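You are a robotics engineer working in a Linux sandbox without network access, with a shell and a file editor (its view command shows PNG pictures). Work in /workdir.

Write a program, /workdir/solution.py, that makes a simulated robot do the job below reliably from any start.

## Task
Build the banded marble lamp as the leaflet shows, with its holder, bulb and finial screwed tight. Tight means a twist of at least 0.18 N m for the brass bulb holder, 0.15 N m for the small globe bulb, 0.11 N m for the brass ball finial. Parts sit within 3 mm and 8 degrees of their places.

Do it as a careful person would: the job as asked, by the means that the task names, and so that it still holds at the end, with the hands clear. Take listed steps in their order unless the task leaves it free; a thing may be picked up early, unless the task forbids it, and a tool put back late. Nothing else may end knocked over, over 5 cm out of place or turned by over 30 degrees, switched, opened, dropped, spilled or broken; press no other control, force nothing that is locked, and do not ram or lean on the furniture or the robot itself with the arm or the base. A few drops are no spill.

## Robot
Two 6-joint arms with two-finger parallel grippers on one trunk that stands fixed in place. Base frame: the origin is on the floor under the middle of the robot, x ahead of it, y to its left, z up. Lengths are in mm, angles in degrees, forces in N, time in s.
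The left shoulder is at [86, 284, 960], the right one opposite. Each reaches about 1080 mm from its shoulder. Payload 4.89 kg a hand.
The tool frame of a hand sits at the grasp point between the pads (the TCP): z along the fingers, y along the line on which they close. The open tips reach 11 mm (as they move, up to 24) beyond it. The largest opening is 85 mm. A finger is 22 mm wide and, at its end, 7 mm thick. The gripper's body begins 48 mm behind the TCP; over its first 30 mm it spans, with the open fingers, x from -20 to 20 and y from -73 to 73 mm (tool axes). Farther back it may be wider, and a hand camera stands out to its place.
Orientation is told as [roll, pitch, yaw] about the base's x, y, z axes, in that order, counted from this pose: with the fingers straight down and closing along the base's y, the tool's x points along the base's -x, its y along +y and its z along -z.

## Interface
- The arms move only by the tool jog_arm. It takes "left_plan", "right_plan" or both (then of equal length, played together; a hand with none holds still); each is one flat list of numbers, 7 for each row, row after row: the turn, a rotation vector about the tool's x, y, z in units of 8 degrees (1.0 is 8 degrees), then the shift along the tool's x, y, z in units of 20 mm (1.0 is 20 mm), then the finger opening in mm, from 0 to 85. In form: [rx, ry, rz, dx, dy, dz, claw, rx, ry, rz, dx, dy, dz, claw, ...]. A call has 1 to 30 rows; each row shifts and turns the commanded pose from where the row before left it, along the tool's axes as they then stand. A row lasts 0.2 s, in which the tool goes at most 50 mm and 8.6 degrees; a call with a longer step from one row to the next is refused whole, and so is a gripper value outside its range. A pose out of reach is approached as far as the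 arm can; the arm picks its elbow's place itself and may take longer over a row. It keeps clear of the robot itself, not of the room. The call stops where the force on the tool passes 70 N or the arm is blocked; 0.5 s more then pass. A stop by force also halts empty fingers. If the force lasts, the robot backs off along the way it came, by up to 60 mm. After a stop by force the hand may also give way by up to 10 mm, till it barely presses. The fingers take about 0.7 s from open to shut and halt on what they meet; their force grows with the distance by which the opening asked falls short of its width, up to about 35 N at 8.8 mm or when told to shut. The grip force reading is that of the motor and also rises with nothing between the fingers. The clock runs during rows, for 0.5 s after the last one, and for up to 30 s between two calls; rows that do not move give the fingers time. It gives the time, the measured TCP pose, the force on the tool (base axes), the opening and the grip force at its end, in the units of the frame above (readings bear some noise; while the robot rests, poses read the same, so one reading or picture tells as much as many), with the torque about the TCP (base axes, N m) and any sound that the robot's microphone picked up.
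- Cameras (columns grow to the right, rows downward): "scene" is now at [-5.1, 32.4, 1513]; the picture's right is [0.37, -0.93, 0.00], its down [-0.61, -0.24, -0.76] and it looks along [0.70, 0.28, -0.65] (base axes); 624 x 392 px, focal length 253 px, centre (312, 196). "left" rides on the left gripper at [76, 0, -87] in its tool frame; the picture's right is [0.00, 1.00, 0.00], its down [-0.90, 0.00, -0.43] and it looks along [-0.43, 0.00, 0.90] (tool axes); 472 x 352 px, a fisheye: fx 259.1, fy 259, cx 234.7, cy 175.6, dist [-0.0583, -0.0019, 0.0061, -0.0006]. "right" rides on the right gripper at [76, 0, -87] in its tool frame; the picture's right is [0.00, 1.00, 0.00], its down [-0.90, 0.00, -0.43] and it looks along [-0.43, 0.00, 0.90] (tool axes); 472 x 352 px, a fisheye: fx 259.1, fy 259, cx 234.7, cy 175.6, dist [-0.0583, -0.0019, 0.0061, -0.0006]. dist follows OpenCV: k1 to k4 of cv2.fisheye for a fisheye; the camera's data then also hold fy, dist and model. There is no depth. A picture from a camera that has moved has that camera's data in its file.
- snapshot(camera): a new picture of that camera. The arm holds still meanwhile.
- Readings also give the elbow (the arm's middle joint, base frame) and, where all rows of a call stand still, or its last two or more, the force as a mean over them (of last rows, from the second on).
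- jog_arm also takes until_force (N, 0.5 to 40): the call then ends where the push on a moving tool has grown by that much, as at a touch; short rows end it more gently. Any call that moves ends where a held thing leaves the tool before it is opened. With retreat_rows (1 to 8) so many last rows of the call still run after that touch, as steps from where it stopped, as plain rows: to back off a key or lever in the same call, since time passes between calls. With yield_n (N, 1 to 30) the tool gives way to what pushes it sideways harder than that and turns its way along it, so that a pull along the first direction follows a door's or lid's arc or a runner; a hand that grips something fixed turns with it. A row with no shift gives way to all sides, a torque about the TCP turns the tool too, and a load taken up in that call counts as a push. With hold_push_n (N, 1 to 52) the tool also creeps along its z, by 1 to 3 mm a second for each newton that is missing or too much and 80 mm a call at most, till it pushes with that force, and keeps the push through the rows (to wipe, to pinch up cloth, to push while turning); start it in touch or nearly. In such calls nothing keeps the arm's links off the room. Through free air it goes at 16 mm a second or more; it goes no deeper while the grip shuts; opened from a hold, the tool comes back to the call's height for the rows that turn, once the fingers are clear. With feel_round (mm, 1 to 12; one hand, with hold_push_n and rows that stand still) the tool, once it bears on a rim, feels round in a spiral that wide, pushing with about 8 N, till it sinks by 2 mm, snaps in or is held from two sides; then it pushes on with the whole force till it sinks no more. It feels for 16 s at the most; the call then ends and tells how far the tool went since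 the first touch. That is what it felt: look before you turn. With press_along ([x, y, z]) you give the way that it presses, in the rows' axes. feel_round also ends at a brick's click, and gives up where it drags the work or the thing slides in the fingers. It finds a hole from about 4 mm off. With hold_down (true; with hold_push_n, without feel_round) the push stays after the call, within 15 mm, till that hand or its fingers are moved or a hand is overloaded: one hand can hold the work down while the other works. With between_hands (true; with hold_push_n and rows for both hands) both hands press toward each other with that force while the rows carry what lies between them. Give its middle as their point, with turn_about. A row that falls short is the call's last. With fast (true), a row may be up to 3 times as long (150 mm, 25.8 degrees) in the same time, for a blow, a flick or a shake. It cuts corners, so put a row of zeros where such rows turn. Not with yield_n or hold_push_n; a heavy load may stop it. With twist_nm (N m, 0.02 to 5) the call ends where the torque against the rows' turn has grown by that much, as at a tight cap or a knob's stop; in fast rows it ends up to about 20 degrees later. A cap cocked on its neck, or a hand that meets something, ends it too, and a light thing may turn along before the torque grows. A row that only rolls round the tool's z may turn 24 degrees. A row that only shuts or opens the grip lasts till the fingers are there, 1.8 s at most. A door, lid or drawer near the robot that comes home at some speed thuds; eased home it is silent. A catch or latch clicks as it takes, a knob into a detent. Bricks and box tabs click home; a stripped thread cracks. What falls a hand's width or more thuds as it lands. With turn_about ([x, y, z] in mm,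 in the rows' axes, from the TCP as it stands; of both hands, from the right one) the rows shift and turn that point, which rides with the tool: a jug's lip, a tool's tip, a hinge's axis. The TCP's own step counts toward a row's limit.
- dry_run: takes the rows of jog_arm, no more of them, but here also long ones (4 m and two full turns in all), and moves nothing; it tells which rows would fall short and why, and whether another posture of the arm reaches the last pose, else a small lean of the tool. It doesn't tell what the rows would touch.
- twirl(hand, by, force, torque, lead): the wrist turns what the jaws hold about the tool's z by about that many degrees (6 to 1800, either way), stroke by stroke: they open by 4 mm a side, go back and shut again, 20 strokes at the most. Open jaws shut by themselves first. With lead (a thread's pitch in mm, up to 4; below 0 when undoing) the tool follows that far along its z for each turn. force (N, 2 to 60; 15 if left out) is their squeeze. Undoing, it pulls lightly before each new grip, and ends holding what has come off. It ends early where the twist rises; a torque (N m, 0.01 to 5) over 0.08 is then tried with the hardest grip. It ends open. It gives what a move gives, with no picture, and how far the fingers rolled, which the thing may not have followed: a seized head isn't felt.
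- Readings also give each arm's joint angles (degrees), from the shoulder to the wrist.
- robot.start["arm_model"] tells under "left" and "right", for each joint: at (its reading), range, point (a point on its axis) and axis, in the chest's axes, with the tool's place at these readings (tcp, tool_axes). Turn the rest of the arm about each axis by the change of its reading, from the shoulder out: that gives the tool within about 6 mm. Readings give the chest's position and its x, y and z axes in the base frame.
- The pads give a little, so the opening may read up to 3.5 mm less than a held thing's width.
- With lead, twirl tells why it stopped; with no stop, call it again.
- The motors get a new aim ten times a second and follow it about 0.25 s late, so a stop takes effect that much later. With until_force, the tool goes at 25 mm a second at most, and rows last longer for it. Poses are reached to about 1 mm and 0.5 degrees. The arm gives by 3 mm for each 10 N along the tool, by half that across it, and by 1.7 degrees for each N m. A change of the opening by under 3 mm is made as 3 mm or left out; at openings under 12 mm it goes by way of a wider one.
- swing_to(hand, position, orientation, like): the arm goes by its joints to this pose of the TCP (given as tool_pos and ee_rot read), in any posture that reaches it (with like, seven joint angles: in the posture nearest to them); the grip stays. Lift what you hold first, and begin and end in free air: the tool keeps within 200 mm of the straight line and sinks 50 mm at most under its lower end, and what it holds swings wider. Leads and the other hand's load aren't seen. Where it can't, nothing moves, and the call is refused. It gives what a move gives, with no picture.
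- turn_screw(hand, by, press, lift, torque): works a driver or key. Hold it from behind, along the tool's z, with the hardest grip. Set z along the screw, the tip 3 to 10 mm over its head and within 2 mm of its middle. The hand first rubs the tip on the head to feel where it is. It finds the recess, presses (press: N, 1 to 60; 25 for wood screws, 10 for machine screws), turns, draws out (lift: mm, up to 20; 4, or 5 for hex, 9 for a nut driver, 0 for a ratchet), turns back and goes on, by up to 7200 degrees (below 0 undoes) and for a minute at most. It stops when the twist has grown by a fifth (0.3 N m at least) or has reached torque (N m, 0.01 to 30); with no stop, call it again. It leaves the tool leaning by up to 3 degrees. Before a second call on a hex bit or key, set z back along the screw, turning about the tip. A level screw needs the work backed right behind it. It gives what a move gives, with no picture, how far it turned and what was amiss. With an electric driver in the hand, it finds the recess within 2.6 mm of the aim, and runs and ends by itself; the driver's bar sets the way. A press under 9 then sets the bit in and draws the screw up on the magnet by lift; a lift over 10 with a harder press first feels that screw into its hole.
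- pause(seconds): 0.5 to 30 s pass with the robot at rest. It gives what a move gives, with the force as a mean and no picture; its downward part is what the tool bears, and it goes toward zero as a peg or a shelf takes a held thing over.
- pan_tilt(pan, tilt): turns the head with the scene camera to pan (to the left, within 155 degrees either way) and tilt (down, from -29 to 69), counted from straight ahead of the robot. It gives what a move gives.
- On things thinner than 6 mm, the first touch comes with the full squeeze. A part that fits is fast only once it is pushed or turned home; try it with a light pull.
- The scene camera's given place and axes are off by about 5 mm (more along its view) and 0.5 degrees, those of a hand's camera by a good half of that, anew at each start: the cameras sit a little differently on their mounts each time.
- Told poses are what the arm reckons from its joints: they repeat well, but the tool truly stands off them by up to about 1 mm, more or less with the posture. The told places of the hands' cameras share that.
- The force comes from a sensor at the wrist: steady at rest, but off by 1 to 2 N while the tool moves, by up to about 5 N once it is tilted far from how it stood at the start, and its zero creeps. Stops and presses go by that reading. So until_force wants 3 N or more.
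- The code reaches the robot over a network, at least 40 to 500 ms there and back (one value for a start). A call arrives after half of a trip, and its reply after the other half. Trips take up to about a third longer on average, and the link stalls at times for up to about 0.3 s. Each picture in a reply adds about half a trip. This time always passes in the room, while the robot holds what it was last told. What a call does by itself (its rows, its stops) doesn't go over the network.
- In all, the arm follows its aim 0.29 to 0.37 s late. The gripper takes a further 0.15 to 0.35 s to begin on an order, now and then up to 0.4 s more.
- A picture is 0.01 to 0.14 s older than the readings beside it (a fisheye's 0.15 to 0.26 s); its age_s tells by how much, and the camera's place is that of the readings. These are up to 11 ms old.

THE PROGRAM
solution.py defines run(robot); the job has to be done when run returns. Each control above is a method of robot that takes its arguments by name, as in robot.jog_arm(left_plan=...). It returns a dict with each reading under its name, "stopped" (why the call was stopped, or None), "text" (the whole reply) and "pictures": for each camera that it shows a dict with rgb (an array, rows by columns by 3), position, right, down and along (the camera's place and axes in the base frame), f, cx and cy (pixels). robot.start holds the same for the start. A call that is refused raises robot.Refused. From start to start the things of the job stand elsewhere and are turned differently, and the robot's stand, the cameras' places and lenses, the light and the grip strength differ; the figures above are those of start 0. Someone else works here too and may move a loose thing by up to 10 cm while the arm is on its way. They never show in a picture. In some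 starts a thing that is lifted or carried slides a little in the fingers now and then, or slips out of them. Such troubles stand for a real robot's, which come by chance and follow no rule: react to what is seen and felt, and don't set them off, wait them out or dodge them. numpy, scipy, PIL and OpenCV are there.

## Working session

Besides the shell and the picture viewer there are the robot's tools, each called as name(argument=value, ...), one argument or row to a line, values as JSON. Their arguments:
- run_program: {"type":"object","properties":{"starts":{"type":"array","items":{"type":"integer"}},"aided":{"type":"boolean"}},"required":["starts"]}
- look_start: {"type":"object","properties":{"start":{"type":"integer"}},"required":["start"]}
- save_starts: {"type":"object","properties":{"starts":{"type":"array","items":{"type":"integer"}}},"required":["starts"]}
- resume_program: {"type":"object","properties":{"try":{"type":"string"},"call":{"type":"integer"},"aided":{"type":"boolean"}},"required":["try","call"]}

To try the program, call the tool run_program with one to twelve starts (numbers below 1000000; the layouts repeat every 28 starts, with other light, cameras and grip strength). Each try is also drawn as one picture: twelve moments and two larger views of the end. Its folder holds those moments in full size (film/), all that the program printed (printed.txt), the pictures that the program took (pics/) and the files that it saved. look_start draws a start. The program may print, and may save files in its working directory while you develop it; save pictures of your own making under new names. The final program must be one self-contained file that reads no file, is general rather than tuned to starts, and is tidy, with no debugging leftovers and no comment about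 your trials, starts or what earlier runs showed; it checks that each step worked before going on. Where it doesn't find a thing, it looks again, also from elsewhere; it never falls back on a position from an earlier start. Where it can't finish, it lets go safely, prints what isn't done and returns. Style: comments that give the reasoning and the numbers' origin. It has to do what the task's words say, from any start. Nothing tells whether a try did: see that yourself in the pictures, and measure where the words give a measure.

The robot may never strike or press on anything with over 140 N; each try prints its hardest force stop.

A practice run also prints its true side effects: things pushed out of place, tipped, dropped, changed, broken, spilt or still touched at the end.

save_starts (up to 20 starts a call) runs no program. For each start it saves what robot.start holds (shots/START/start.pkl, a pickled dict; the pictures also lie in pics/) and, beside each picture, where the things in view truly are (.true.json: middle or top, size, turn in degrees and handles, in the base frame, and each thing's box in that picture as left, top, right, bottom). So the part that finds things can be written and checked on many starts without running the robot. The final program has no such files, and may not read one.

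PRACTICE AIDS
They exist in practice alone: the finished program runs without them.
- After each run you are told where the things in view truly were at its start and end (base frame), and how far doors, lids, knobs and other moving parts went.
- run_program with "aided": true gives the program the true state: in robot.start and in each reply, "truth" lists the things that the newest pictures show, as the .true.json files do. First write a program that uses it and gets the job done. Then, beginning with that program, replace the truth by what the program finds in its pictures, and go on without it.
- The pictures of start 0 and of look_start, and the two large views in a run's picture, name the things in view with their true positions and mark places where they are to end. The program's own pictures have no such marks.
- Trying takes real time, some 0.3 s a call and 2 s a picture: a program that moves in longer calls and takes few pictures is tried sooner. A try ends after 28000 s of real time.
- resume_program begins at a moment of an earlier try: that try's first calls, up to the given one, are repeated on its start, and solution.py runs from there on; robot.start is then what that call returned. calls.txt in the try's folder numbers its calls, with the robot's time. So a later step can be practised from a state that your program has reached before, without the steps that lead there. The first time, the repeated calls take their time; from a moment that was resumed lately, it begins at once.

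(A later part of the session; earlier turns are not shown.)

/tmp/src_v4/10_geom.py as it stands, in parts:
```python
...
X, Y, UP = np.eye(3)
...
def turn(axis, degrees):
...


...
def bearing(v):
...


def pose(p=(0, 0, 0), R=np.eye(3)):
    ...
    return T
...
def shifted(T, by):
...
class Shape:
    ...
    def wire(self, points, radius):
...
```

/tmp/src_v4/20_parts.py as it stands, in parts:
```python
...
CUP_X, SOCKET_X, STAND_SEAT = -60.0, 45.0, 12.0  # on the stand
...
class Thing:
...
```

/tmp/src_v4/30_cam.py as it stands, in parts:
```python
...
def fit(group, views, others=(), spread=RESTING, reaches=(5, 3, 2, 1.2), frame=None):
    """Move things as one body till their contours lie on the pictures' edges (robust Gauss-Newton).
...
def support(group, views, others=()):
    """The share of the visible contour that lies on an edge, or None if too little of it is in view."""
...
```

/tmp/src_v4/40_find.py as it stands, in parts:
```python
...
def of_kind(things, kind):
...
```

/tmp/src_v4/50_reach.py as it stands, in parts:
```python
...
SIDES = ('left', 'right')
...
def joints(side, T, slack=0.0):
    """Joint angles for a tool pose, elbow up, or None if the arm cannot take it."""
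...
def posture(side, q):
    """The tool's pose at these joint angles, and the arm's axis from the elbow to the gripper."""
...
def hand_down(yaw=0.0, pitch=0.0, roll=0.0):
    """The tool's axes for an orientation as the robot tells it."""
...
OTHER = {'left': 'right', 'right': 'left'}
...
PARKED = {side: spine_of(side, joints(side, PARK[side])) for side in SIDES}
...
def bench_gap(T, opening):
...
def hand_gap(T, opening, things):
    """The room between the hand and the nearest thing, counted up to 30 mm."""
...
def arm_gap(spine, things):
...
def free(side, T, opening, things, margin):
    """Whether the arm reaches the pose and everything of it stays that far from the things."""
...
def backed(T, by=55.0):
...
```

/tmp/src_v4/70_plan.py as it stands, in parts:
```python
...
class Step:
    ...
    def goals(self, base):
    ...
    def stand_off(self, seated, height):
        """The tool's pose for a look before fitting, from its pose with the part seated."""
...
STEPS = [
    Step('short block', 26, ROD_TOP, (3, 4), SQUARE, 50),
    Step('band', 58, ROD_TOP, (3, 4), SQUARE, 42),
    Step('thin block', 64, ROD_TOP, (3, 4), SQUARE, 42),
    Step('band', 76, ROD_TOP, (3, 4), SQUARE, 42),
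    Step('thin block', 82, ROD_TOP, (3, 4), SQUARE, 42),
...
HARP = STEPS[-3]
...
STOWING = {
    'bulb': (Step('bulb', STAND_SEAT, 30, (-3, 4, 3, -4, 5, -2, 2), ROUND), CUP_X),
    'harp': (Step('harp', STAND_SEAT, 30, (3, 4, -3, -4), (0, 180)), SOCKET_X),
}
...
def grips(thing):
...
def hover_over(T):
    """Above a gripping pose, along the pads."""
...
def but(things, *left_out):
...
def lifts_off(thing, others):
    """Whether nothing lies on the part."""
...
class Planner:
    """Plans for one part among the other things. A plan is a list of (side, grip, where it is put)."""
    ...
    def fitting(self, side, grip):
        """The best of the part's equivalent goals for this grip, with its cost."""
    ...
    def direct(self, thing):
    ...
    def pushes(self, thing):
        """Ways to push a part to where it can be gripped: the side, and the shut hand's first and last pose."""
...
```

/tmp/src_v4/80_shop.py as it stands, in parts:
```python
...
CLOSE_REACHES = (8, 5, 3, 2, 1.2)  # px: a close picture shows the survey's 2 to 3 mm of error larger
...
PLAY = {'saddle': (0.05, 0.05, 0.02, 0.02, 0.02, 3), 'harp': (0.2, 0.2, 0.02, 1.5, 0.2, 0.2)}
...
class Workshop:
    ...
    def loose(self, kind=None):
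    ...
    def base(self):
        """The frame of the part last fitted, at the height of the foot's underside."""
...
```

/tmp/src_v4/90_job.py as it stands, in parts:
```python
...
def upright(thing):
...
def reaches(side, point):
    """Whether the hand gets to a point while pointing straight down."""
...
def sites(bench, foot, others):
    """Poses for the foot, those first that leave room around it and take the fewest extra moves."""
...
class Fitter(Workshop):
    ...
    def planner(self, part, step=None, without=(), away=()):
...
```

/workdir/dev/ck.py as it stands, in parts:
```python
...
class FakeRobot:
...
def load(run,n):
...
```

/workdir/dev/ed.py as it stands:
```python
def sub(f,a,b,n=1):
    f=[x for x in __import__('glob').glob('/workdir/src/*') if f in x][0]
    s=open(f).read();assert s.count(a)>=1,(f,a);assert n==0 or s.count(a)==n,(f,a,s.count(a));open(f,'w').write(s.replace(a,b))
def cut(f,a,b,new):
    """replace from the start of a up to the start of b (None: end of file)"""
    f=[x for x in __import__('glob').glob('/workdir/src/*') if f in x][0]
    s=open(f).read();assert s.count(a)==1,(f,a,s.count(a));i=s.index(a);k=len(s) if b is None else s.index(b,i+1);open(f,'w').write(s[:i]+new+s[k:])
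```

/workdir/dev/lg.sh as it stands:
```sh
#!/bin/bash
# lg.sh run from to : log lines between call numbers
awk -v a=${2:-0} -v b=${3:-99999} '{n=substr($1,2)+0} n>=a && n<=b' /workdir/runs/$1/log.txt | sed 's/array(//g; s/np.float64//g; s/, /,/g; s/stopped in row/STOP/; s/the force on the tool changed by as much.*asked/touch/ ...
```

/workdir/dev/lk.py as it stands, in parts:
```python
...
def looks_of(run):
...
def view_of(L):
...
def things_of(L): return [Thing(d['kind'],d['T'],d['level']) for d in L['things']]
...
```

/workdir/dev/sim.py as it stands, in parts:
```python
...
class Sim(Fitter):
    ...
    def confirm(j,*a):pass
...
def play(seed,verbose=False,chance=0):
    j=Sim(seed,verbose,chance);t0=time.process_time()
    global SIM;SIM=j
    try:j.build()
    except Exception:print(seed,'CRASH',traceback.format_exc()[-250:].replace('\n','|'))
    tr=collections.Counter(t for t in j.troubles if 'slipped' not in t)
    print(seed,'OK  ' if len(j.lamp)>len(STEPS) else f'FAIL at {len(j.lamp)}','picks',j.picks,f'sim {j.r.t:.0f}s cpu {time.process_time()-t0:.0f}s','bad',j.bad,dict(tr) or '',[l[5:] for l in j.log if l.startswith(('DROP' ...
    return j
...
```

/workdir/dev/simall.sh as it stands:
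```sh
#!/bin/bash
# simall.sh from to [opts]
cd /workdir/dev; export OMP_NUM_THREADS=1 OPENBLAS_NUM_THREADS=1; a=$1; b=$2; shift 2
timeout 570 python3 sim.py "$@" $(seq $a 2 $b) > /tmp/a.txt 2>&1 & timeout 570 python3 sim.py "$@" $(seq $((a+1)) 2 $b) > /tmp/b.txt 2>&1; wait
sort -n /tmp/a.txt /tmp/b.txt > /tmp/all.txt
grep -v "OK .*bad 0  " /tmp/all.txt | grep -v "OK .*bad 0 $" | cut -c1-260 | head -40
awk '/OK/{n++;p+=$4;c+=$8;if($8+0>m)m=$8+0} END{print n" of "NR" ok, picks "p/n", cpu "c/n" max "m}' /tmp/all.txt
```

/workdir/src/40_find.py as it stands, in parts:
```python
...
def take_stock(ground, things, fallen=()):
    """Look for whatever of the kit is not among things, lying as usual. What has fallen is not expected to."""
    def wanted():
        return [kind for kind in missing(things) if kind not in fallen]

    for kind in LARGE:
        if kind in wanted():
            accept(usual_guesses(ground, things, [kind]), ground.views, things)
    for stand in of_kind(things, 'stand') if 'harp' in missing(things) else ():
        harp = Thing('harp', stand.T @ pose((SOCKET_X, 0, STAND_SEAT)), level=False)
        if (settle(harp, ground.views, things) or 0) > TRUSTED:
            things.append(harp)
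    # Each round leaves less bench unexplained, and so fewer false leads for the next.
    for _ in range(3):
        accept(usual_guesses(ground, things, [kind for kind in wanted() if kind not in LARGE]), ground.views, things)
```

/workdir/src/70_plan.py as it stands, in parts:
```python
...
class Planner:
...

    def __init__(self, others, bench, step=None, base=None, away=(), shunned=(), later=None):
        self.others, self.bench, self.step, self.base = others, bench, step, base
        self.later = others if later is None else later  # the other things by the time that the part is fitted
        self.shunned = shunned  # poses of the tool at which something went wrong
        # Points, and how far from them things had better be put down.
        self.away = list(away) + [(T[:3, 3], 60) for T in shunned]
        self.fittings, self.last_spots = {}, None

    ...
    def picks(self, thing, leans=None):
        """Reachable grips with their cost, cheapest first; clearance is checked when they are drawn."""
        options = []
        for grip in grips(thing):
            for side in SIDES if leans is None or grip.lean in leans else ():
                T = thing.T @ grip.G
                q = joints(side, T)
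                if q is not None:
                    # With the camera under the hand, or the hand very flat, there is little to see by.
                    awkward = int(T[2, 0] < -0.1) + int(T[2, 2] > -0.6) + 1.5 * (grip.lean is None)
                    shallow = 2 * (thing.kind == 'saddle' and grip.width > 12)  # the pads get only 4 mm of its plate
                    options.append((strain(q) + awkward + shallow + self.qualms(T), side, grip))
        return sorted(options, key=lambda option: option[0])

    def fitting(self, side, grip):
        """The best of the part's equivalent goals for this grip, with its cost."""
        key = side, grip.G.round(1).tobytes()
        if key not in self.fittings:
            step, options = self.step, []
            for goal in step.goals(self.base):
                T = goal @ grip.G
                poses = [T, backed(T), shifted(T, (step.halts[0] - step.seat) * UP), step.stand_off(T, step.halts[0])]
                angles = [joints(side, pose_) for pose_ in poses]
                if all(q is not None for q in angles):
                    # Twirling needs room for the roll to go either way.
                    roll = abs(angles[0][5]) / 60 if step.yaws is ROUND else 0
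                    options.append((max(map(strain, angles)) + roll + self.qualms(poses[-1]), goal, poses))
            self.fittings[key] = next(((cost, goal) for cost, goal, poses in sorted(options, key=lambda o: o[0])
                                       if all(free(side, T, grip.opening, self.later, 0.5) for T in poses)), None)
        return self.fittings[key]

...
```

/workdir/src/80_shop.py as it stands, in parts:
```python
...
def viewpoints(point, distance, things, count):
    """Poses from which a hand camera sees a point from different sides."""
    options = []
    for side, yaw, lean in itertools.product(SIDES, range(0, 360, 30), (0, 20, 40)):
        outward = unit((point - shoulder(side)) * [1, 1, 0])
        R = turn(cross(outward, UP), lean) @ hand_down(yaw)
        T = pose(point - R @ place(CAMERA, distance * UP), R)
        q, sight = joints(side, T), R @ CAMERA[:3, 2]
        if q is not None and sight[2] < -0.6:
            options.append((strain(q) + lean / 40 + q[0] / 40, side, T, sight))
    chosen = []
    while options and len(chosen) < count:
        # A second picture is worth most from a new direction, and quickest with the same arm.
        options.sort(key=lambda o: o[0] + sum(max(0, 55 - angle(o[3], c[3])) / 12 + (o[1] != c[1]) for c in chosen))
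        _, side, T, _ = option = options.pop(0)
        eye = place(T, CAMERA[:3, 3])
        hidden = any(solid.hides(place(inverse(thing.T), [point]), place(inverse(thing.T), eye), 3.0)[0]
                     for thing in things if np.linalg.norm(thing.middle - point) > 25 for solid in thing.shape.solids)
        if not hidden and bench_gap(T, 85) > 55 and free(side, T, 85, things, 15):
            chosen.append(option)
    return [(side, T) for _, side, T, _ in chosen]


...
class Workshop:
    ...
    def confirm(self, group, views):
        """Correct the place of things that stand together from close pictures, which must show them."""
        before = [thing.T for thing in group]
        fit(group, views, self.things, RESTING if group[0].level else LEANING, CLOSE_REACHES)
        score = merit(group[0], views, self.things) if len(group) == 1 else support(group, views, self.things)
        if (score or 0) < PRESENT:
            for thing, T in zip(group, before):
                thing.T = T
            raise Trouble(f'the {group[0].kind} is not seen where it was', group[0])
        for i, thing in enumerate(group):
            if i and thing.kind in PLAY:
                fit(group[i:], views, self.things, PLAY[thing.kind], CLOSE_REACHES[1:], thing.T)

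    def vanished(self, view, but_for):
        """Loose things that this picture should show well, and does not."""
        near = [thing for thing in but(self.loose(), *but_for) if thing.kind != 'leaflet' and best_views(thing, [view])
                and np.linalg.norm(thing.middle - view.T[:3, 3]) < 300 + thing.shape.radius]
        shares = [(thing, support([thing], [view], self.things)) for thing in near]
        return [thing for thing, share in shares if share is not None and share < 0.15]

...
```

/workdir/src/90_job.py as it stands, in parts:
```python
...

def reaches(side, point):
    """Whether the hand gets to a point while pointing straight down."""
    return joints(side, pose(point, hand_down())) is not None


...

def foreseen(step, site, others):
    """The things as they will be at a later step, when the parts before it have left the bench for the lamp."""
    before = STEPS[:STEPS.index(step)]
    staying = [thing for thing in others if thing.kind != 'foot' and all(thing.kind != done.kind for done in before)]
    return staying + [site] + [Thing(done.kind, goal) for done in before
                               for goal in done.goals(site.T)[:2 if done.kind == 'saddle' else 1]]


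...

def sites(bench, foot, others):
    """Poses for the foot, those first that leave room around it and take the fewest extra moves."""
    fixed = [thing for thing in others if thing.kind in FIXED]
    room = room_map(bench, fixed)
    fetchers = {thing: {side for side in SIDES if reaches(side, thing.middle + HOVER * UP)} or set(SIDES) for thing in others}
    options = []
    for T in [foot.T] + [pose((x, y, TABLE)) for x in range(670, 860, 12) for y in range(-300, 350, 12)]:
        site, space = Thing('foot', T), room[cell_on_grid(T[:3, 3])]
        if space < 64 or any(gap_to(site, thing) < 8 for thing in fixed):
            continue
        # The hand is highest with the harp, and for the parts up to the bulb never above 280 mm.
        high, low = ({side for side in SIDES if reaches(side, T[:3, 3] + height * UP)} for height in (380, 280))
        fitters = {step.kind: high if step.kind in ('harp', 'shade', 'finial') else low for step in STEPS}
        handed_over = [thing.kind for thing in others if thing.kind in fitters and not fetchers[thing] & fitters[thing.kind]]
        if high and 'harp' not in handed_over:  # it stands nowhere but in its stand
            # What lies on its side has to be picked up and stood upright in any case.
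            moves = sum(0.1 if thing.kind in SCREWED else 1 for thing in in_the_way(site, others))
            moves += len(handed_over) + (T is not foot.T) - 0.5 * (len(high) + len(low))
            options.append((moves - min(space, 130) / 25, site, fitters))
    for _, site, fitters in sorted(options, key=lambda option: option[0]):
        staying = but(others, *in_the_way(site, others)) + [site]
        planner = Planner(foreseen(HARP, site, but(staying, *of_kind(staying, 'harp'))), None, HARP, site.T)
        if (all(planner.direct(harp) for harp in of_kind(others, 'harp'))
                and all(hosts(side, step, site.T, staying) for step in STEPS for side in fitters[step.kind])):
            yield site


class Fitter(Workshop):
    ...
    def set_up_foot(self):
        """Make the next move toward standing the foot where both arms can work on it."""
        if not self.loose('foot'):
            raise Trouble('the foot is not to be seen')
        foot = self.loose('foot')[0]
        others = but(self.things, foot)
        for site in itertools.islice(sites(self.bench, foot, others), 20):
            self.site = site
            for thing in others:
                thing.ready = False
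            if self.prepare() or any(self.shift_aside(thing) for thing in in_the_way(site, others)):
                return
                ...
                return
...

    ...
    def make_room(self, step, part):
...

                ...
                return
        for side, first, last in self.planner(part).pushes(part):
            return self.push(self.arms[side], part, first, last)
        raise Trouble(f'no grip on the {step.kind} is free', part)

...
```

View /tmp/m.png

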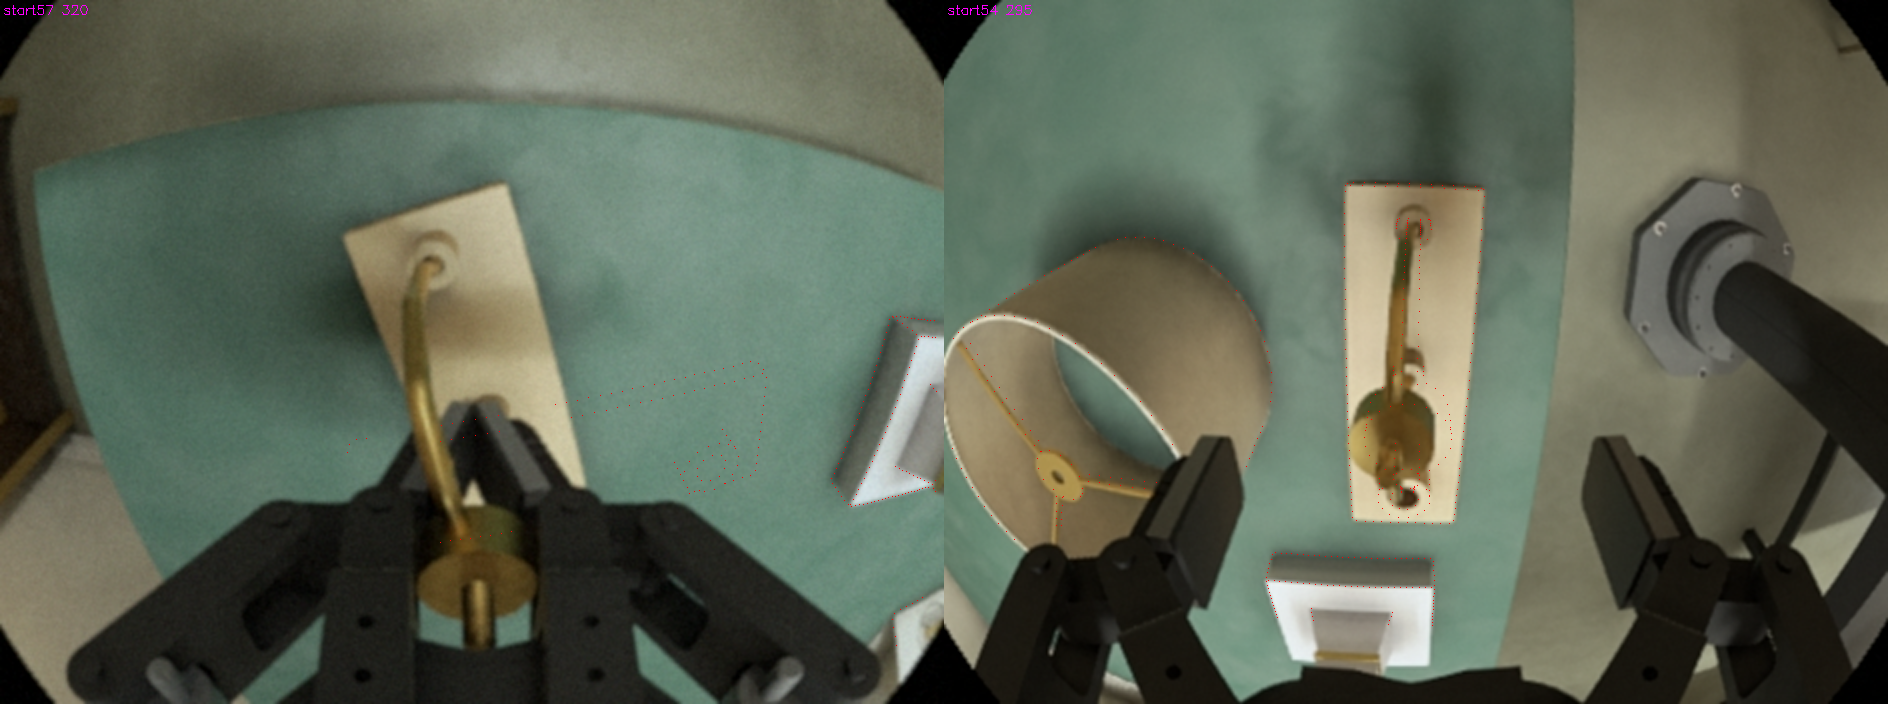

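```bash
cd /workdir/dev; cat why.py ck.py; grep CKPT ../runs/026_start57/log.txt | sed -n '12,22p' | tr '\n' ' '; echo; grep CKPT ../runs/026_start55/log.txt | tail -14| tr '\n' ' '; echo; ./lg.sh 026_start54 288 296 200; ./lg.sh 026_start53 272 290 200
```

```text
"""why.py [-d c] seeds: top view of the sim's end state, and why grips fail"""
from sim import *
import dv
dv.PATIENCE=4
def top(j,mark=None,k=.8):
    im=np.zeros((int(640*k),int(1250*k),3),np.uint8);px=lambda p:np.column_stack([(800-p[:,1])*k,(1150-p[:,0])*k]).astype(np.int32)
    c=cv2.findContours(j.bench.astype(np.uint8),0,2)[0][0][:,0,::-1]*CELL+GRID_LOW;cv2.fillPoly(im,[px(c)],(40,80,50))
    for t in sorted(j.things,key=lambda t:t.middle[2]):
        col=(255,60,60) if t is mark else (255,255,255) if t in j.lamp else (230,200,90)
        for s in t.shape.solids: cv2.polylines(im,[cv2.convexHull(px(place(t.T,s.corners)))],True,col)
        if t not in j.lamp:cv2.putText(im,t.kind[:4],tuple(px(t.middle[None]-[t.shape.radius*.5+15,-10,0])[0].tolist()),0,.4,col)
    return im
def reasons(j,part,step):
    pl=j.planner(part,step);C=collections.Counter()
    for cost,side,g in pl.picks(part):
        T=part.T@g.G;why=[]
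        for name,P,m in(('',T,2.5),('hov-',hover_over(T),2.5)):
            q=joints(side,P)
            if q is None:why.append(name+'reach');continue
            sp=posture(side,q)[1]
            if bench_gap(P,g.opening)<.5:why.append(name+'bench')
            if cdist(sp,PARKED[OTHER[side]]).min()<165:why.append(name+'other arm')
            for t in pl.others+[part]:
                if hand_gap(P,g.opening,[t])<(.5 if t is part else m):why.append(name+'hand:'+t.kind)
                if arm_gap(sp,[t])<0 and arm_gap(sp,[])>=0:why.append(name+'arm:'+t.kind)
            if arm_gap(sp,[])<0:why.append(name+'arm:bench')
            if why:break
        C[side[0]+' '+(why[0] if why else f'FREE lean {g.lean} fit {g.lean in step.leans and bool(pl.fitting(side,g))}')]+=1
    print('   ',part.kind,part.middle,'up',part.T[2,:3]*100,'lifts',lifts_off(part,pl.others),dict(C))
if __name__=='__main__':
    a=sys.argv[1:];c=0;ims=[]
    if '-d' in a:i=a.index('-d');c=float(a[i+1]);del a[i:i+2]
    for s in a:
        j=play(int(s),False,c);part=None
        if 0<len(j.lamp)<=len(STEPS):
            step=STEPS[len(j.lamp)-1]
            for part in j.loose(step.kind):reasons(j,part,STOWING[step.kind][0] if step.kind in STOWING and not upright(part) else step)
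        ims.append(label(top(j,part,.6),s))
    grid(ims,2 if len(ims)<7 else 3)
"""load(run,n) -> Fitter with state, no robot"""
from dv import *
class FakeRobot:
    Refused=Exception
    def __init__(s):
        s.start={}
        for h in SIDES:
            s.start.update({h+'_tool_pos':PARK[h][:3,3],h+'_ee_rot':[0,0,0],h+'_grip_width':85,h+'_joint angles':np.insert(joints(h,PARK[h]),2,0)})
import dv
_h=open('/workdir/dev/harness.py').read();_g=dict(dv.__dict__);exec(_h[_h.index('class Dev'):_h.index('def err')],_g)
def load(run,n):
    j=Fitter(FakeRobot());_g['restore'](j,pickle.load(open(f'/workdir/runs/{run}/ck{n}.pkl','rb')));return j
[203 522s] CKPT 5  cpu 56 [221 566s] CKPT 6  cpu 57 [239 613s] CKPT 7  cpu 58 [259 673s] CKPT 8  cpu 59 [276 709s] CKPT 9  cpu 61 [294 861s] CKPT 10  cpu 63 [312 988s] CKPT 11  cpu 64 [320 1012s] CKPT 11  cpu 65 [351 1080s] CKPT 11  cpu 73 [356 1104s] CKPT 11  cpu 74 [386 1169s] CKPT 11  cpu 79 
[269 660s] CKPT 7  cpu 70 [291 720s] CKPT 8  cpu 71 [315 768s] CKPT 9  cpu 74 [334 924s] CKPT 10  cpu 75 [353 1058s] CKPT 11  cpu 77 [359 1078s] CKPT 11  cpu 78 [388 1139s] CKPT 11  cpu 84 [392 1157s] CKPT 11  cpu 86 [420 1217s] CKPT 11  cpu 91 [424 1235s] CKPT 11  cpu 92 [452 1295s] CKPT 11  cpu 97 [477 1363s] CKPT 12  cpu 101 [496 1400s] CKPT 13  cpu 104 [517 1611s] CKPT 14  cpu 107 
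[288 942s]     jog_a r 6  [717.2,34.1,1025.7] [0.2,-0.6,62.2] F [0.6,-0.4,-0.6] T [0.04,0.08,-0.01] w 64.4  
[289 942s]     look
[289 942s]   confirm foot 11 moved [ 0.3 -0.1  0. ] [-0.  -0.  -0.3] sup 0.71  
[289 942s] CKPT 11  cpu 65
[290 949s]     jog_a r 30  [681.5,-174.0,1025.9] [0.3,0.3,-67.5] F [0.7,-0.2,-0.3] T [0.02,0.1,-0.01] w 64.4  
[291 953s]     jog_a r 15  [675.0,-209.5,889.7] [0.0,0.0,-89.9] F [0.8,-0.1,0.4] T [-0.02,0.11,-0.01] w 64.4  
[292 955s]     jog_a r 3  [675.0,-209.5,889.7] [0.0,0.0,-89.9] F [0.4,-0.4,0.4] T [0.02,0.06,-0.02] w 85.2  
[293 955s]     look
[294 962s]     jog_a r 27  [674.4,-207.0,889.8] [0.1,0.0,89.9] F [0.7,-0.4,0.1] T [0.04,0.1,-0.01] w 85.2  
[295 962s]     look
[295 962s] TROUBLE the harp is not seen where it was
[295 962s]   confirm harp 1 moved [0. 0. 0.] [0. 0. 0.] sup 0.22  
[295 962s] CKPT 11  cpu 66
[296 967s]     jog_a r 19  [500.0,-500.7,1099.6] [0.0,-0.2,0.1] F [0.6,0.2,-0.4] T [-0.05,0.07,0.0] w 85.2  
[272 963s]     jog_a r 3  [654.3,-126.6,889.1] [0.0,0.1,-89.9] F [0.2,-0.1,0.5] T [-0.02,0.06,0.05] w 85.2  
[273 963s]     look
[274 970s]     jog_a r 27  [654.3,-123.8,889.4] [0.0,0.0,89.9] F [-0.4,-0.2,0.1] T [0.03,-0.04,0.02] w 85.2  
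[275 970s]     look
[275 970s]   confirm harp 1 moved [ 0.  0. -0.] [ 0. -0.  0.] sup 0.7  
[275 970s] PICK harp left lean 0 w 21 [ 654.9 -123.5  817.1]
[276 977s]     jog_a r 21  [499.9,-500.1,1100.4] [0.0,0.0,0.0] F [0.0,0.3,-0.2] T [-0.07,0.04,0.03] w 85.2  
[277 984s]     jog_a l 26  [655.6,-125.5,932.5] [-1.9,-0.5,-115.3] F [0.1,0.5,0.1] T [-0.07,0.02,0.01] w 35.2  
[278 984s]     look
[278 984s]   confirm harp 1 moved [ 1.  -1.9  0.1] [-0.7 -0.8 -0.3] sup 0.59  
[279 987s]     jog_a l 8 {'until_force': 5.0} [657.2,-124.6,894.7] [-1.3,-0.6,-115.3] F [0.1,0.4,0.8] T [-0.05,0.0,0.02] w 35.2  
[280 989s]     jog_a l 4 {'until_force': 5.0} [656.6,-124.4,876.3] [-1.0,-1.0,-115.3] F [0.4,0.2,0.5] T [-0.03,0.05,0.02] w 35.2  
[281 991s]     jog_a l 3  [656.9,-124.1,876.2] [-1.0,-1.0,-115.8] F [0.1,0.5,-0.2] T [-0.05,-0.02,0.03] w 21.6  
[282 993s]     jog_a l 5 {'until_force': 9} [656.8,-124.2,897.9] [-1.0,-1.0,-115.8] F [-0.1,0.8,-1.0] T [-0.12,-0.02,-0.01] w 21.6  
[283 995s]     jog_a l 4  [656.0,-124.1,931.5] [-1.0,-1.0,-115.8] F [-0.5,0.7,0.0] T [-0.09,-0.08,0.0] w 0.0 STOP 4 (left hand): the held thing left the tool; the commanded p 
[283 995s] TROUBLE the harp has slipped out
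[283 995s] CKPT 11  cpu 67
[284 997s]     jog_a l 3  [656.0,-124.1,931.5] [-1.0,-1.0,-115.8] F [-0.3,0.9,-0.3] T [-0.12,-0.05,0.0] w 24.0  
[285 1004s]     jog_a l 30  [700.2,660.1,1039.2] [0.2,0.0,-0.3] F [0.1,0.2,-0.1] T [-0.02,0.0,0.01] w 24.0  
[286 1007s]     jog_a l 3  [700.2,660.0,1039.2] [0.2,0.0,0.0] F [-0.2,0.2,0.2] T [-0.03,-0.05,0.01] w 85.2  
[287 1007s]     look
[288 1011s]     jog_a l 13  [799.8,619.8,1040.3] [0.0,-10.2,-69.9] F [-0.8,0.2,0.0] T [0.0,-0.1,0.03] w 85.2  
[289 1011s]     look
[290 1016s]     jog_a l 16  [869.8,420.0,1039.8] [-0.2,-7.9,0.0] F [0.4,1.2,0.6] T [-0.15,0.1,0.0] w 85.2  
```

```bash
cd /workdir/dev; cat > t43.py <<'EOF'
from ck import *
np.set_printoptions(precision=1)
def why(side,T,opening,things,m):
    q=joints(side,T)
    if q is None:
        q=joints(side,T,60);return f'reach {q}'
    sp=posture(side,q)[1]
    if bench_gap(T,opening)<.5:return 'bench'
    for t in things:
        if hand_gap(T,opening,[t])<m:return f'hand:{t.kind} {hand_gap(T,opening,[t]):.1f}'
        if arm_gap(sp,[t])<0:return f'arm:{t.kind} {arm_gap(sp,[t]):.1f}'
    if cdist(sp,PARKED[OTHER[side]]).min()<165:return 'other arm'
def explain(run,n,kind):
    j=load(run,n);part=j.loose(kind)[0];step=next(s for s in STEPS[len(j.lamp)-1:] if s.kind==kind);pl=j.planner(part,step)
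    print(run,n,part.middle,part.T[2,:3]*57,'foot',j.lamp[0].middle,bearing(j.base()[:3,0]),'lifts',lifts_off(part,pl.others),'direct',bool(pl.direct(part)))
    for g in grips(part):
        if g.lean not in step.leans:continue
        for side in SIDES:
            T=part.T@g.G;w=why(side,T,g.opening,pl.others+[part],.5) or why(side,hover_over(T),g.opening,pl.others,2.5);o=[]
            for goal in step.goals(pl.base) if not w else ():
                T=goal@g.G;o.append([why(side,P,g.opening,pl.later,.5) for P in [T,backed(T),shifted(T,(step.halts[0]-step.seat)*UP),step.stand_off(T,step.halts[0])]])
            print('  ',side,round(bearing((part.T@g.G)[:3,0])),w,o)
if __name__=='__main__':
    for a in sys.argv[1:]:r,n,k=a.split(':');explain(r,int(n),k)
EOF
python3 t43.py 026_start57:312:harp 026_start57:320:harp 026_start55:353:harp 026_start55:359:harp 2>&1 | cut -c1-250
```

```text
026_start57 312 [ 764.1 -254.2  817.3] [ 0.5 -0.9 57. ] foot [731.4  23.7 821.5] 178.42121496198305 lifts True direct False
   left 78 reach None []
   right 78 None [[None, None, 'reach [  23.9   50.7   17.7   68.5   89.9 -129.6]', 'reach [  23.9   50.7   17.7   68.5   89.9 -129.6]'], [None, None, 'reach [23.9 50.7 17.7 68.5 89.9 50.4]', 'reach [23.9 50.7 17.7 68.5 89.9 50.4]']]
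   left -102 reach None []
   right -102 None [[None, None, 'reach [23.9 50.7 17.7 68.5 89.9 50.4]', 'reach [23.9 50.7 17.7 68.5 89.9 50.4]'], [None, None, 'reach [  23.9   50.7   17.7   68.5   89.9 -129.6]', 'reach [  23.9   50.7   17.7   68.5   89.9 -129.6]']]
   left 128 reach None []
   right 128 None [['reach [  23.9   45.2   45.3   90.5   89.9 -179.6]', 'reach [  23.9   46.    35.9   81.9   89.9 -179.6]', 'reach [  23.9   50.7   17.7   68.5   89.9 -179.6]', 'reach [  23.9   50.7   17.7   68.5   89.9 -179.6]'], [None, None, 'rea
   left -52 reach None []
   right -52 None [[None, None, 'reach [23.9 50.7 17.7 68.5 89.9  0.4]', 'reach [23.9 50.7 17.7 68.5 89.9  0.4]'], ['reach [  23.9   45.2   45.3   90.5   89.9 -179.6]', 'reach [  23.9   46.    35.9   81.9   89.9 -179.6]', 'reach [  23.9   50.7   17.7
026_start57 320 [ 763.8 -253.9  817.8] [ 0.7 -1.4 57. ] foot [731.4  23.7 821.5] 178.42121496198305 lifts True direct False
   left 77 reach None []
   right 77 None [[None, None, 'reach [  23.9   50.7   17.7   68.5   89.9 -129.6]', 'reach [  23.9   50.7   17.7   68.5   89.9 -129.6]'], [None, None, 'reach [23.9 50.7 17.7 68.5 89.9 50.4]', 'reach [23.9 50.7 17.7 68.5 89.9 50.4]']]
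   left -103 reach None []
   right -103 None [[None, None, 'reach [23.9 50.7 17.7 68.5 89.9 50.4]', 'reach [23.9 50.7 17.7 68.5 89.9 50.4]'], [None, None, 'reach [  23.9   50.7   17.7   68.5   89.9 -129.6]', 'reach [  23.9   50.7   17.7   68.5   89.9 -129.6]']]
   left 127 reach None []
   right 127 None [['reach [  23.9   45.2   45.3   90.5   89.9 -179.6]', 'reach [  23.9   46.    35.9   81.9   89.9 -179.6]', 'reach [  23.9   50.7   17.7   68.5   89.9 -179.6]', 'reach [  23.9   50.7   17.7   68.5   89.9 -179.6]'], [None, None, 'rea
   left -53 reach None []
   right -53 None [[None, None, 'reach [23.9 50.7 17.7 68.5 89.9  0.4]', 'reach [23.9 50.7 17.7 68.5 89.9  0.4]'], ['reach [  23.9   45.2   45.3   90.5   89.9 -179.6]', 'reach [  23.9   46.    35.9   81.9   89.9 -179.6]', 'reach [  23.9   50.7   17.7
026_start55 353 [ 664.6 -224.4  817.2] [-0.2 -1.3 57. ] foot [730.5  24.3 821.5] 90.49819238792891 lifts True direct False
   left 47 reach [ 38.   67.5  14.8  81.   89.7 -94.6] []
   right 47 None [[None, None, 'reach [ 23.9  50.7  17.8  68.4  90.  -41.6]', 'reach [ 23.9  50.7  17.8  68.4  90.  -41.6]'], [None, None, 'reach [ 23.9  50.7  17.8  68.4  90.  138.4]', 'reach [ 23.9  50.7  17.8  68.4  90.  138.4]']]
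   left -133 reach [38.  67.5 14.8 81.  89.7 85.4] []
   right -133 None [[None, None, 'reach [ 23.9  50.7  17.8  68.4  90.  138.4]', 'reach [ 23.9  50.7  17.8  68.4  90.  138.4]'], [None, None, 'reach [ 23.9  50.7  17.8  68.4  90.  -41.6]', 'reach [ 23.9  50.7  17.8  68.4  90.  -41.6]']]
   left 97 reach [ 37.9  67.2  15.4  81.3  89.7 -44.7] []
   right 97 None [[None, None, 'reach [ 23.9  50.7  17.8  68.4  90.  -91.6]', 'reach [ 23.9  50.7  17.8  68.4  90.  -91.6]'], [None, None, 'reach [23.9 50.7 17.8 68.4 90.  88.4]', 'reach [23.9 50.7 17.8 68.4 90.  88.4]']]
   left -83 reach [ 37.9  67.2  15.4  81.3  89.7 135.3] []
   right -83 None [[None, None, 'reach [23.9 50.7 17.8 68.4 90.  88.4]', 'reach [23.9 50.7 17.8 68.4 90.  88.4]'], [None, None, 'reach [ 23.9  50.7  17.8  68.4  90.  -91.6]', 'reach [ 23.9  50.7  17.8  68.4  90.  -91.6]']]
026_start55 359 [ 664.8 -225.4  817.4] [ 0.7 -1.3 57. ] foot [730.5  24.3 821.5] 90.49819238792891 lifts True direct False
   left 47 reach [ 37.8  66.7  16.5  82.2  89.  -95.6] []
   right 47 None [[None, None, 'reach [ 23.9  50.7  17.8  68.4  90.  -41.6]', 'reach [ 23.9  50.7  17.8  68.4  90.  -41.6]'], [None, None, 'reach [ 23.9  50.7  17.8  68.4  90.  138.4]', 'reach [ 23.9  50.7  17.8  68.4  90.  138.4]']]
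   left -133 reach [37.8 66.7 16.5 82.2 89.  84.4] []
   right -133 None [[None, None, 'reach [ 23.9  50.7  17.8  68.4  90.  138.4]', 'reach [ 23.9  50.7  17.8  68.4  90.  138.4]'], [None, None, 'reach [ 23.9  50.7  17.8  68.4  90.  -41.6]', 'reach [ 23.9  50.7  17.8  68.4  90.  -41.6]']]
   left 97 reach [ 37.7  66.7  16.5  82.2  89.  -45.7] []
   right 97 None [[None, None, 'reach [ 23.9  50.7  17.8  68.4  90.  -91.6]', 'reach [ 23.9  50.7  17.8  68.4  90.  -91.6]'], [None, None, 'reach [23.9 50.7 17.8 68.4 90.  88.4]', 'reach [23.9 50.7 17.8 68.4 90.  88.4]']]
   left -83 reach [ 37.7  66.7  16.5  82.2  89.  134.3] []
   right -83 None [[None, None, 'reach [23.9 50.7 17.8 68.4 90.  88.4]', 'reach [23.9 50.7 17.8 68.4 90.  88.4]'], [None, None, 'reach [ 23.9  50.7  17.8  68.4  90.  -91.6]', 'reach [ 23.9  50.7  17.8  68.4  90.  -91.6]']]
```

```bash
cd /workdir/dev; cat > /tmp/e.py <<'EOF'
import sys;sys.path.insert(0,'/workdir/dev')
from ed import *
sub('70_plan','shunned=(), later=None):','shunned=(), later=None, reserve=0):')
sub('70_plan','''        self.shunned = shunned  # poses of the tool at which something went wrong
''','''        self.shunned = shunned  # poses of the tool at which something went wrong
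        self.reserve = reserve  # degrees that every joint keeps in hand, beyond the usual slack
''')
sub('70_plan','''                q = joints(side, T)
                if q is not None:
                    # With the camera''','''                q = joints(side, T)
                if q is not None and joints(side, hover_over(T), -self.reserve) is not None:
                    # With the camera''')
sub('70_plan','angles = [joints(side, pose_) for pose_ in poses]','angles = [joints(side, pose_, -self.reserve) for pose_ in poses]')
cut('90_job','def reaches(side, point):','def foreseen','''def reaches(side, point, reserve=0):
    """Whether the hand gets to a point while pointing straight down."""
    return joints(side, pose(point, hand_down()), -reserve) is not None


def hosts(side, step, base, others, reserve):
    """Whether this arm can fit the step's part to a foot at base."""
    planner = Planner(others, None, step, base, reserve=reserve)
    return any(planner.fitting(side, grip) for grip in grips(Thing(step.kind, base)) if grip.lean in step.leans[:2])


''')
sub('90_job','def sites(bench, foot, others):','def sites(bench, foot, others, reserve):')
sub('90_job','''        # The hand is highest with the harp, and for the parts up to the bulb never above 280 mm.
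        high, low = ({side for side in SIDES if reaches(side, T[:3, 3] + height * UP)} for height in (380, 280))''',
'''        # The hand is highest with the harp, and for the parts up to the bulb never above 280 mm.
        high, low = ({side for side in SIDES if reaches(side, T[:3, 3] + height * UP, reserve)} for height in (392, 280))''')
sub('90_job','''None, HARP, site.T)
''','''None, HARP, site.T, reserve=reserve)
''')
sub('90_job','hosts(side, step, site.T, staying) for','hosts(side, step, site.T, staying, reserve / 2) for')
sub('90_job','''        for site in itertools.islice(sites(self.bench, foot, others), 20):
''','''        # The foot never ends exactly where it is put: 12 degrees of the elbow leave 18 mm of reach for that.
        for site in (site for reserve in (12, 4) for site in itertools.islice(sites(self.bench, foot, others, reserve), 12)):
''')
sub('90_job','''        for side, first, last in self.planner(part).pushes(part):
''','''        stowed = part.kind in STOWING and upright(part)  # a push would take the stand along
        for side, first, last in () if stowed else self.planner(part).pushes(part):
''')
sub('80_shop','''        if not hidden and bench_gap(T, 85) > 55 and free(side, T, 85, things, 15):
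''','''        # The fingers may open as the hand arrives and shut as it leaves, so nothing may stand between them.
        if not hidden and bench_gap(T, 85) > 55 and all(free(side, T, opening, things, 15) for opening in (85, 45, 0)):
''')
sub('80_shop','''        before = [thing.T for thing in group]
''','''        before = [thing.T for thing in group]
        if group[0].kind == 'harp':
            self.rock(group[0], views)
''')
sub('80_shop','''    def vanished(self''','''    def rock(self, harp, views):
        """In the stand's wide sockets the harp may have flopped farther than a fit follows thin wire."""
        trials = [Thing('harp', harp.T @ pose(R=turn(X, lean))) for lean in (0, -2, 2, -4, 4)]
        harp.T = max(trials, key=lambda T: fit([T], views, but(self.things, harp), PLAY['harp'], CLOSE_REACHES[1:], T.T) or 0).T

    def vanished(self''')
sub('80_shop','key=lambda T: fit([T], views, but(self.things, harp), PLAY[\'harp\'], CLOSE_REACHES[1:], T.T)','key=lambda t: fit([t], views, but(self.things, harp), PLAY[\'harp\'], CLOSE_REACHES[1:], t.T)')
sub('40_find','''        harp = Thing('harp', stand.T @ pose((SOCKET_X, 0, STAND_SEAT)), level=False)
''','''        harp = Thing('harp', stand.T @ pose((SOCKET_X, 0, STAND_SEAT)), level=False)
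        harp.inspected = True  # the stand settles how it lies
''')
EOF
python3 /tmp/e.py; cat > /tmp/t.py <<'EOF'
import sys;sys.path.insert(0,'/workdir/dev')
from lk import *
from ck import FakeRobot
for run,ns in (('026_start54',(293,295)),('026_start53',(278,))):
    LL={L['n']:L for L in looks_of(run)}
    for n in ns:
        j=Fitter(FakeRobot());j.things=things_of(LL[ns[0]]);h=of_kind(j.things,'harp')[0];v=view_of(LL[n]);T0=h.T
        try:j.confirm([h],[v])
        except Trouble as e:print(e)
        print(run,n,T0[2,:3]*57,h.T[2,:3]*57,h.T[:3,3]-T0[:3,3],support([h],[v],j.things))
EOF
python3 /tmp/t.py; sed -i 's/    try:j.build()/    try:j.build()/' sim.py; ./simall.sh 0 27
```

```text
026_start54 293 [ 0.95 -0.7  56.99] [ 1.22 -2.63 56.93] [ 0.36  0.79 -0.14] 0.6792082454608579
026_start54 295 [ 0.95 -0.7  56.99] [ 0.72 -2.38 56.95] [0.96 2.82 0.1 ] 0.6954199909695179
026_start53 278 [-0.45 -2.   56.96] [ 0.21 -1.22 56.99] [ 1.03 -1.88  0.05] 0.5875952307717279
0 OK   picks 17 sim 956s cpu 16s bad 1  
1 OK   picks 19 sim 995s cpu 18s bad 1  
2 OK   picks 19 sim 969s cpu 18s bad 1  
3 OK   picks 18 sim 939s cpu 12s bad 12  
4 OK   picks 18 sim 1019s cpu 27s bad 1  
5 OK   picks 17 sim 902s cpu 13s bad 1  
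6 OK   picks 19 sim 1037s cpu 23s bad 1  
7 OK   picks 17 sim 912s cpu 11s bad 1  
8 OK   picks 17 sim 901s cpu 14s bad 1  
9 OK   picks 18 sim 911s cpu 14s bad 1  
10 OK   picks 18 sim 925s cpu 27s bad 1  
11 OK   picks 19 sim 998s cpu 22s bad 1  
24 OK   picks 20 sim 1026s cpu 22s bad 1  
25 OK   picks 17 sim 929s cpu 17s bad 1  
26 OK   picks 18 sim 930s cpu 15s bad 1  
27 OK   picks 19 sim 998s cpu 20s bad 1  
28 of 28 ok, picks 18.1786, cpu 18.1786 max 27
```

```bash
cd /workdir; wc -l src/*
```

```text
   241 src/10_geom.py
    80 src/20_parts.py
   314 src/30_cam.py
   328 src/40_find.py
   238 src/50_reach.py
   114 src/60_arm.py
   347 src/70_plan.py
   268 src/80_shop.py
   438 src/90_job.py
  2368 total
```

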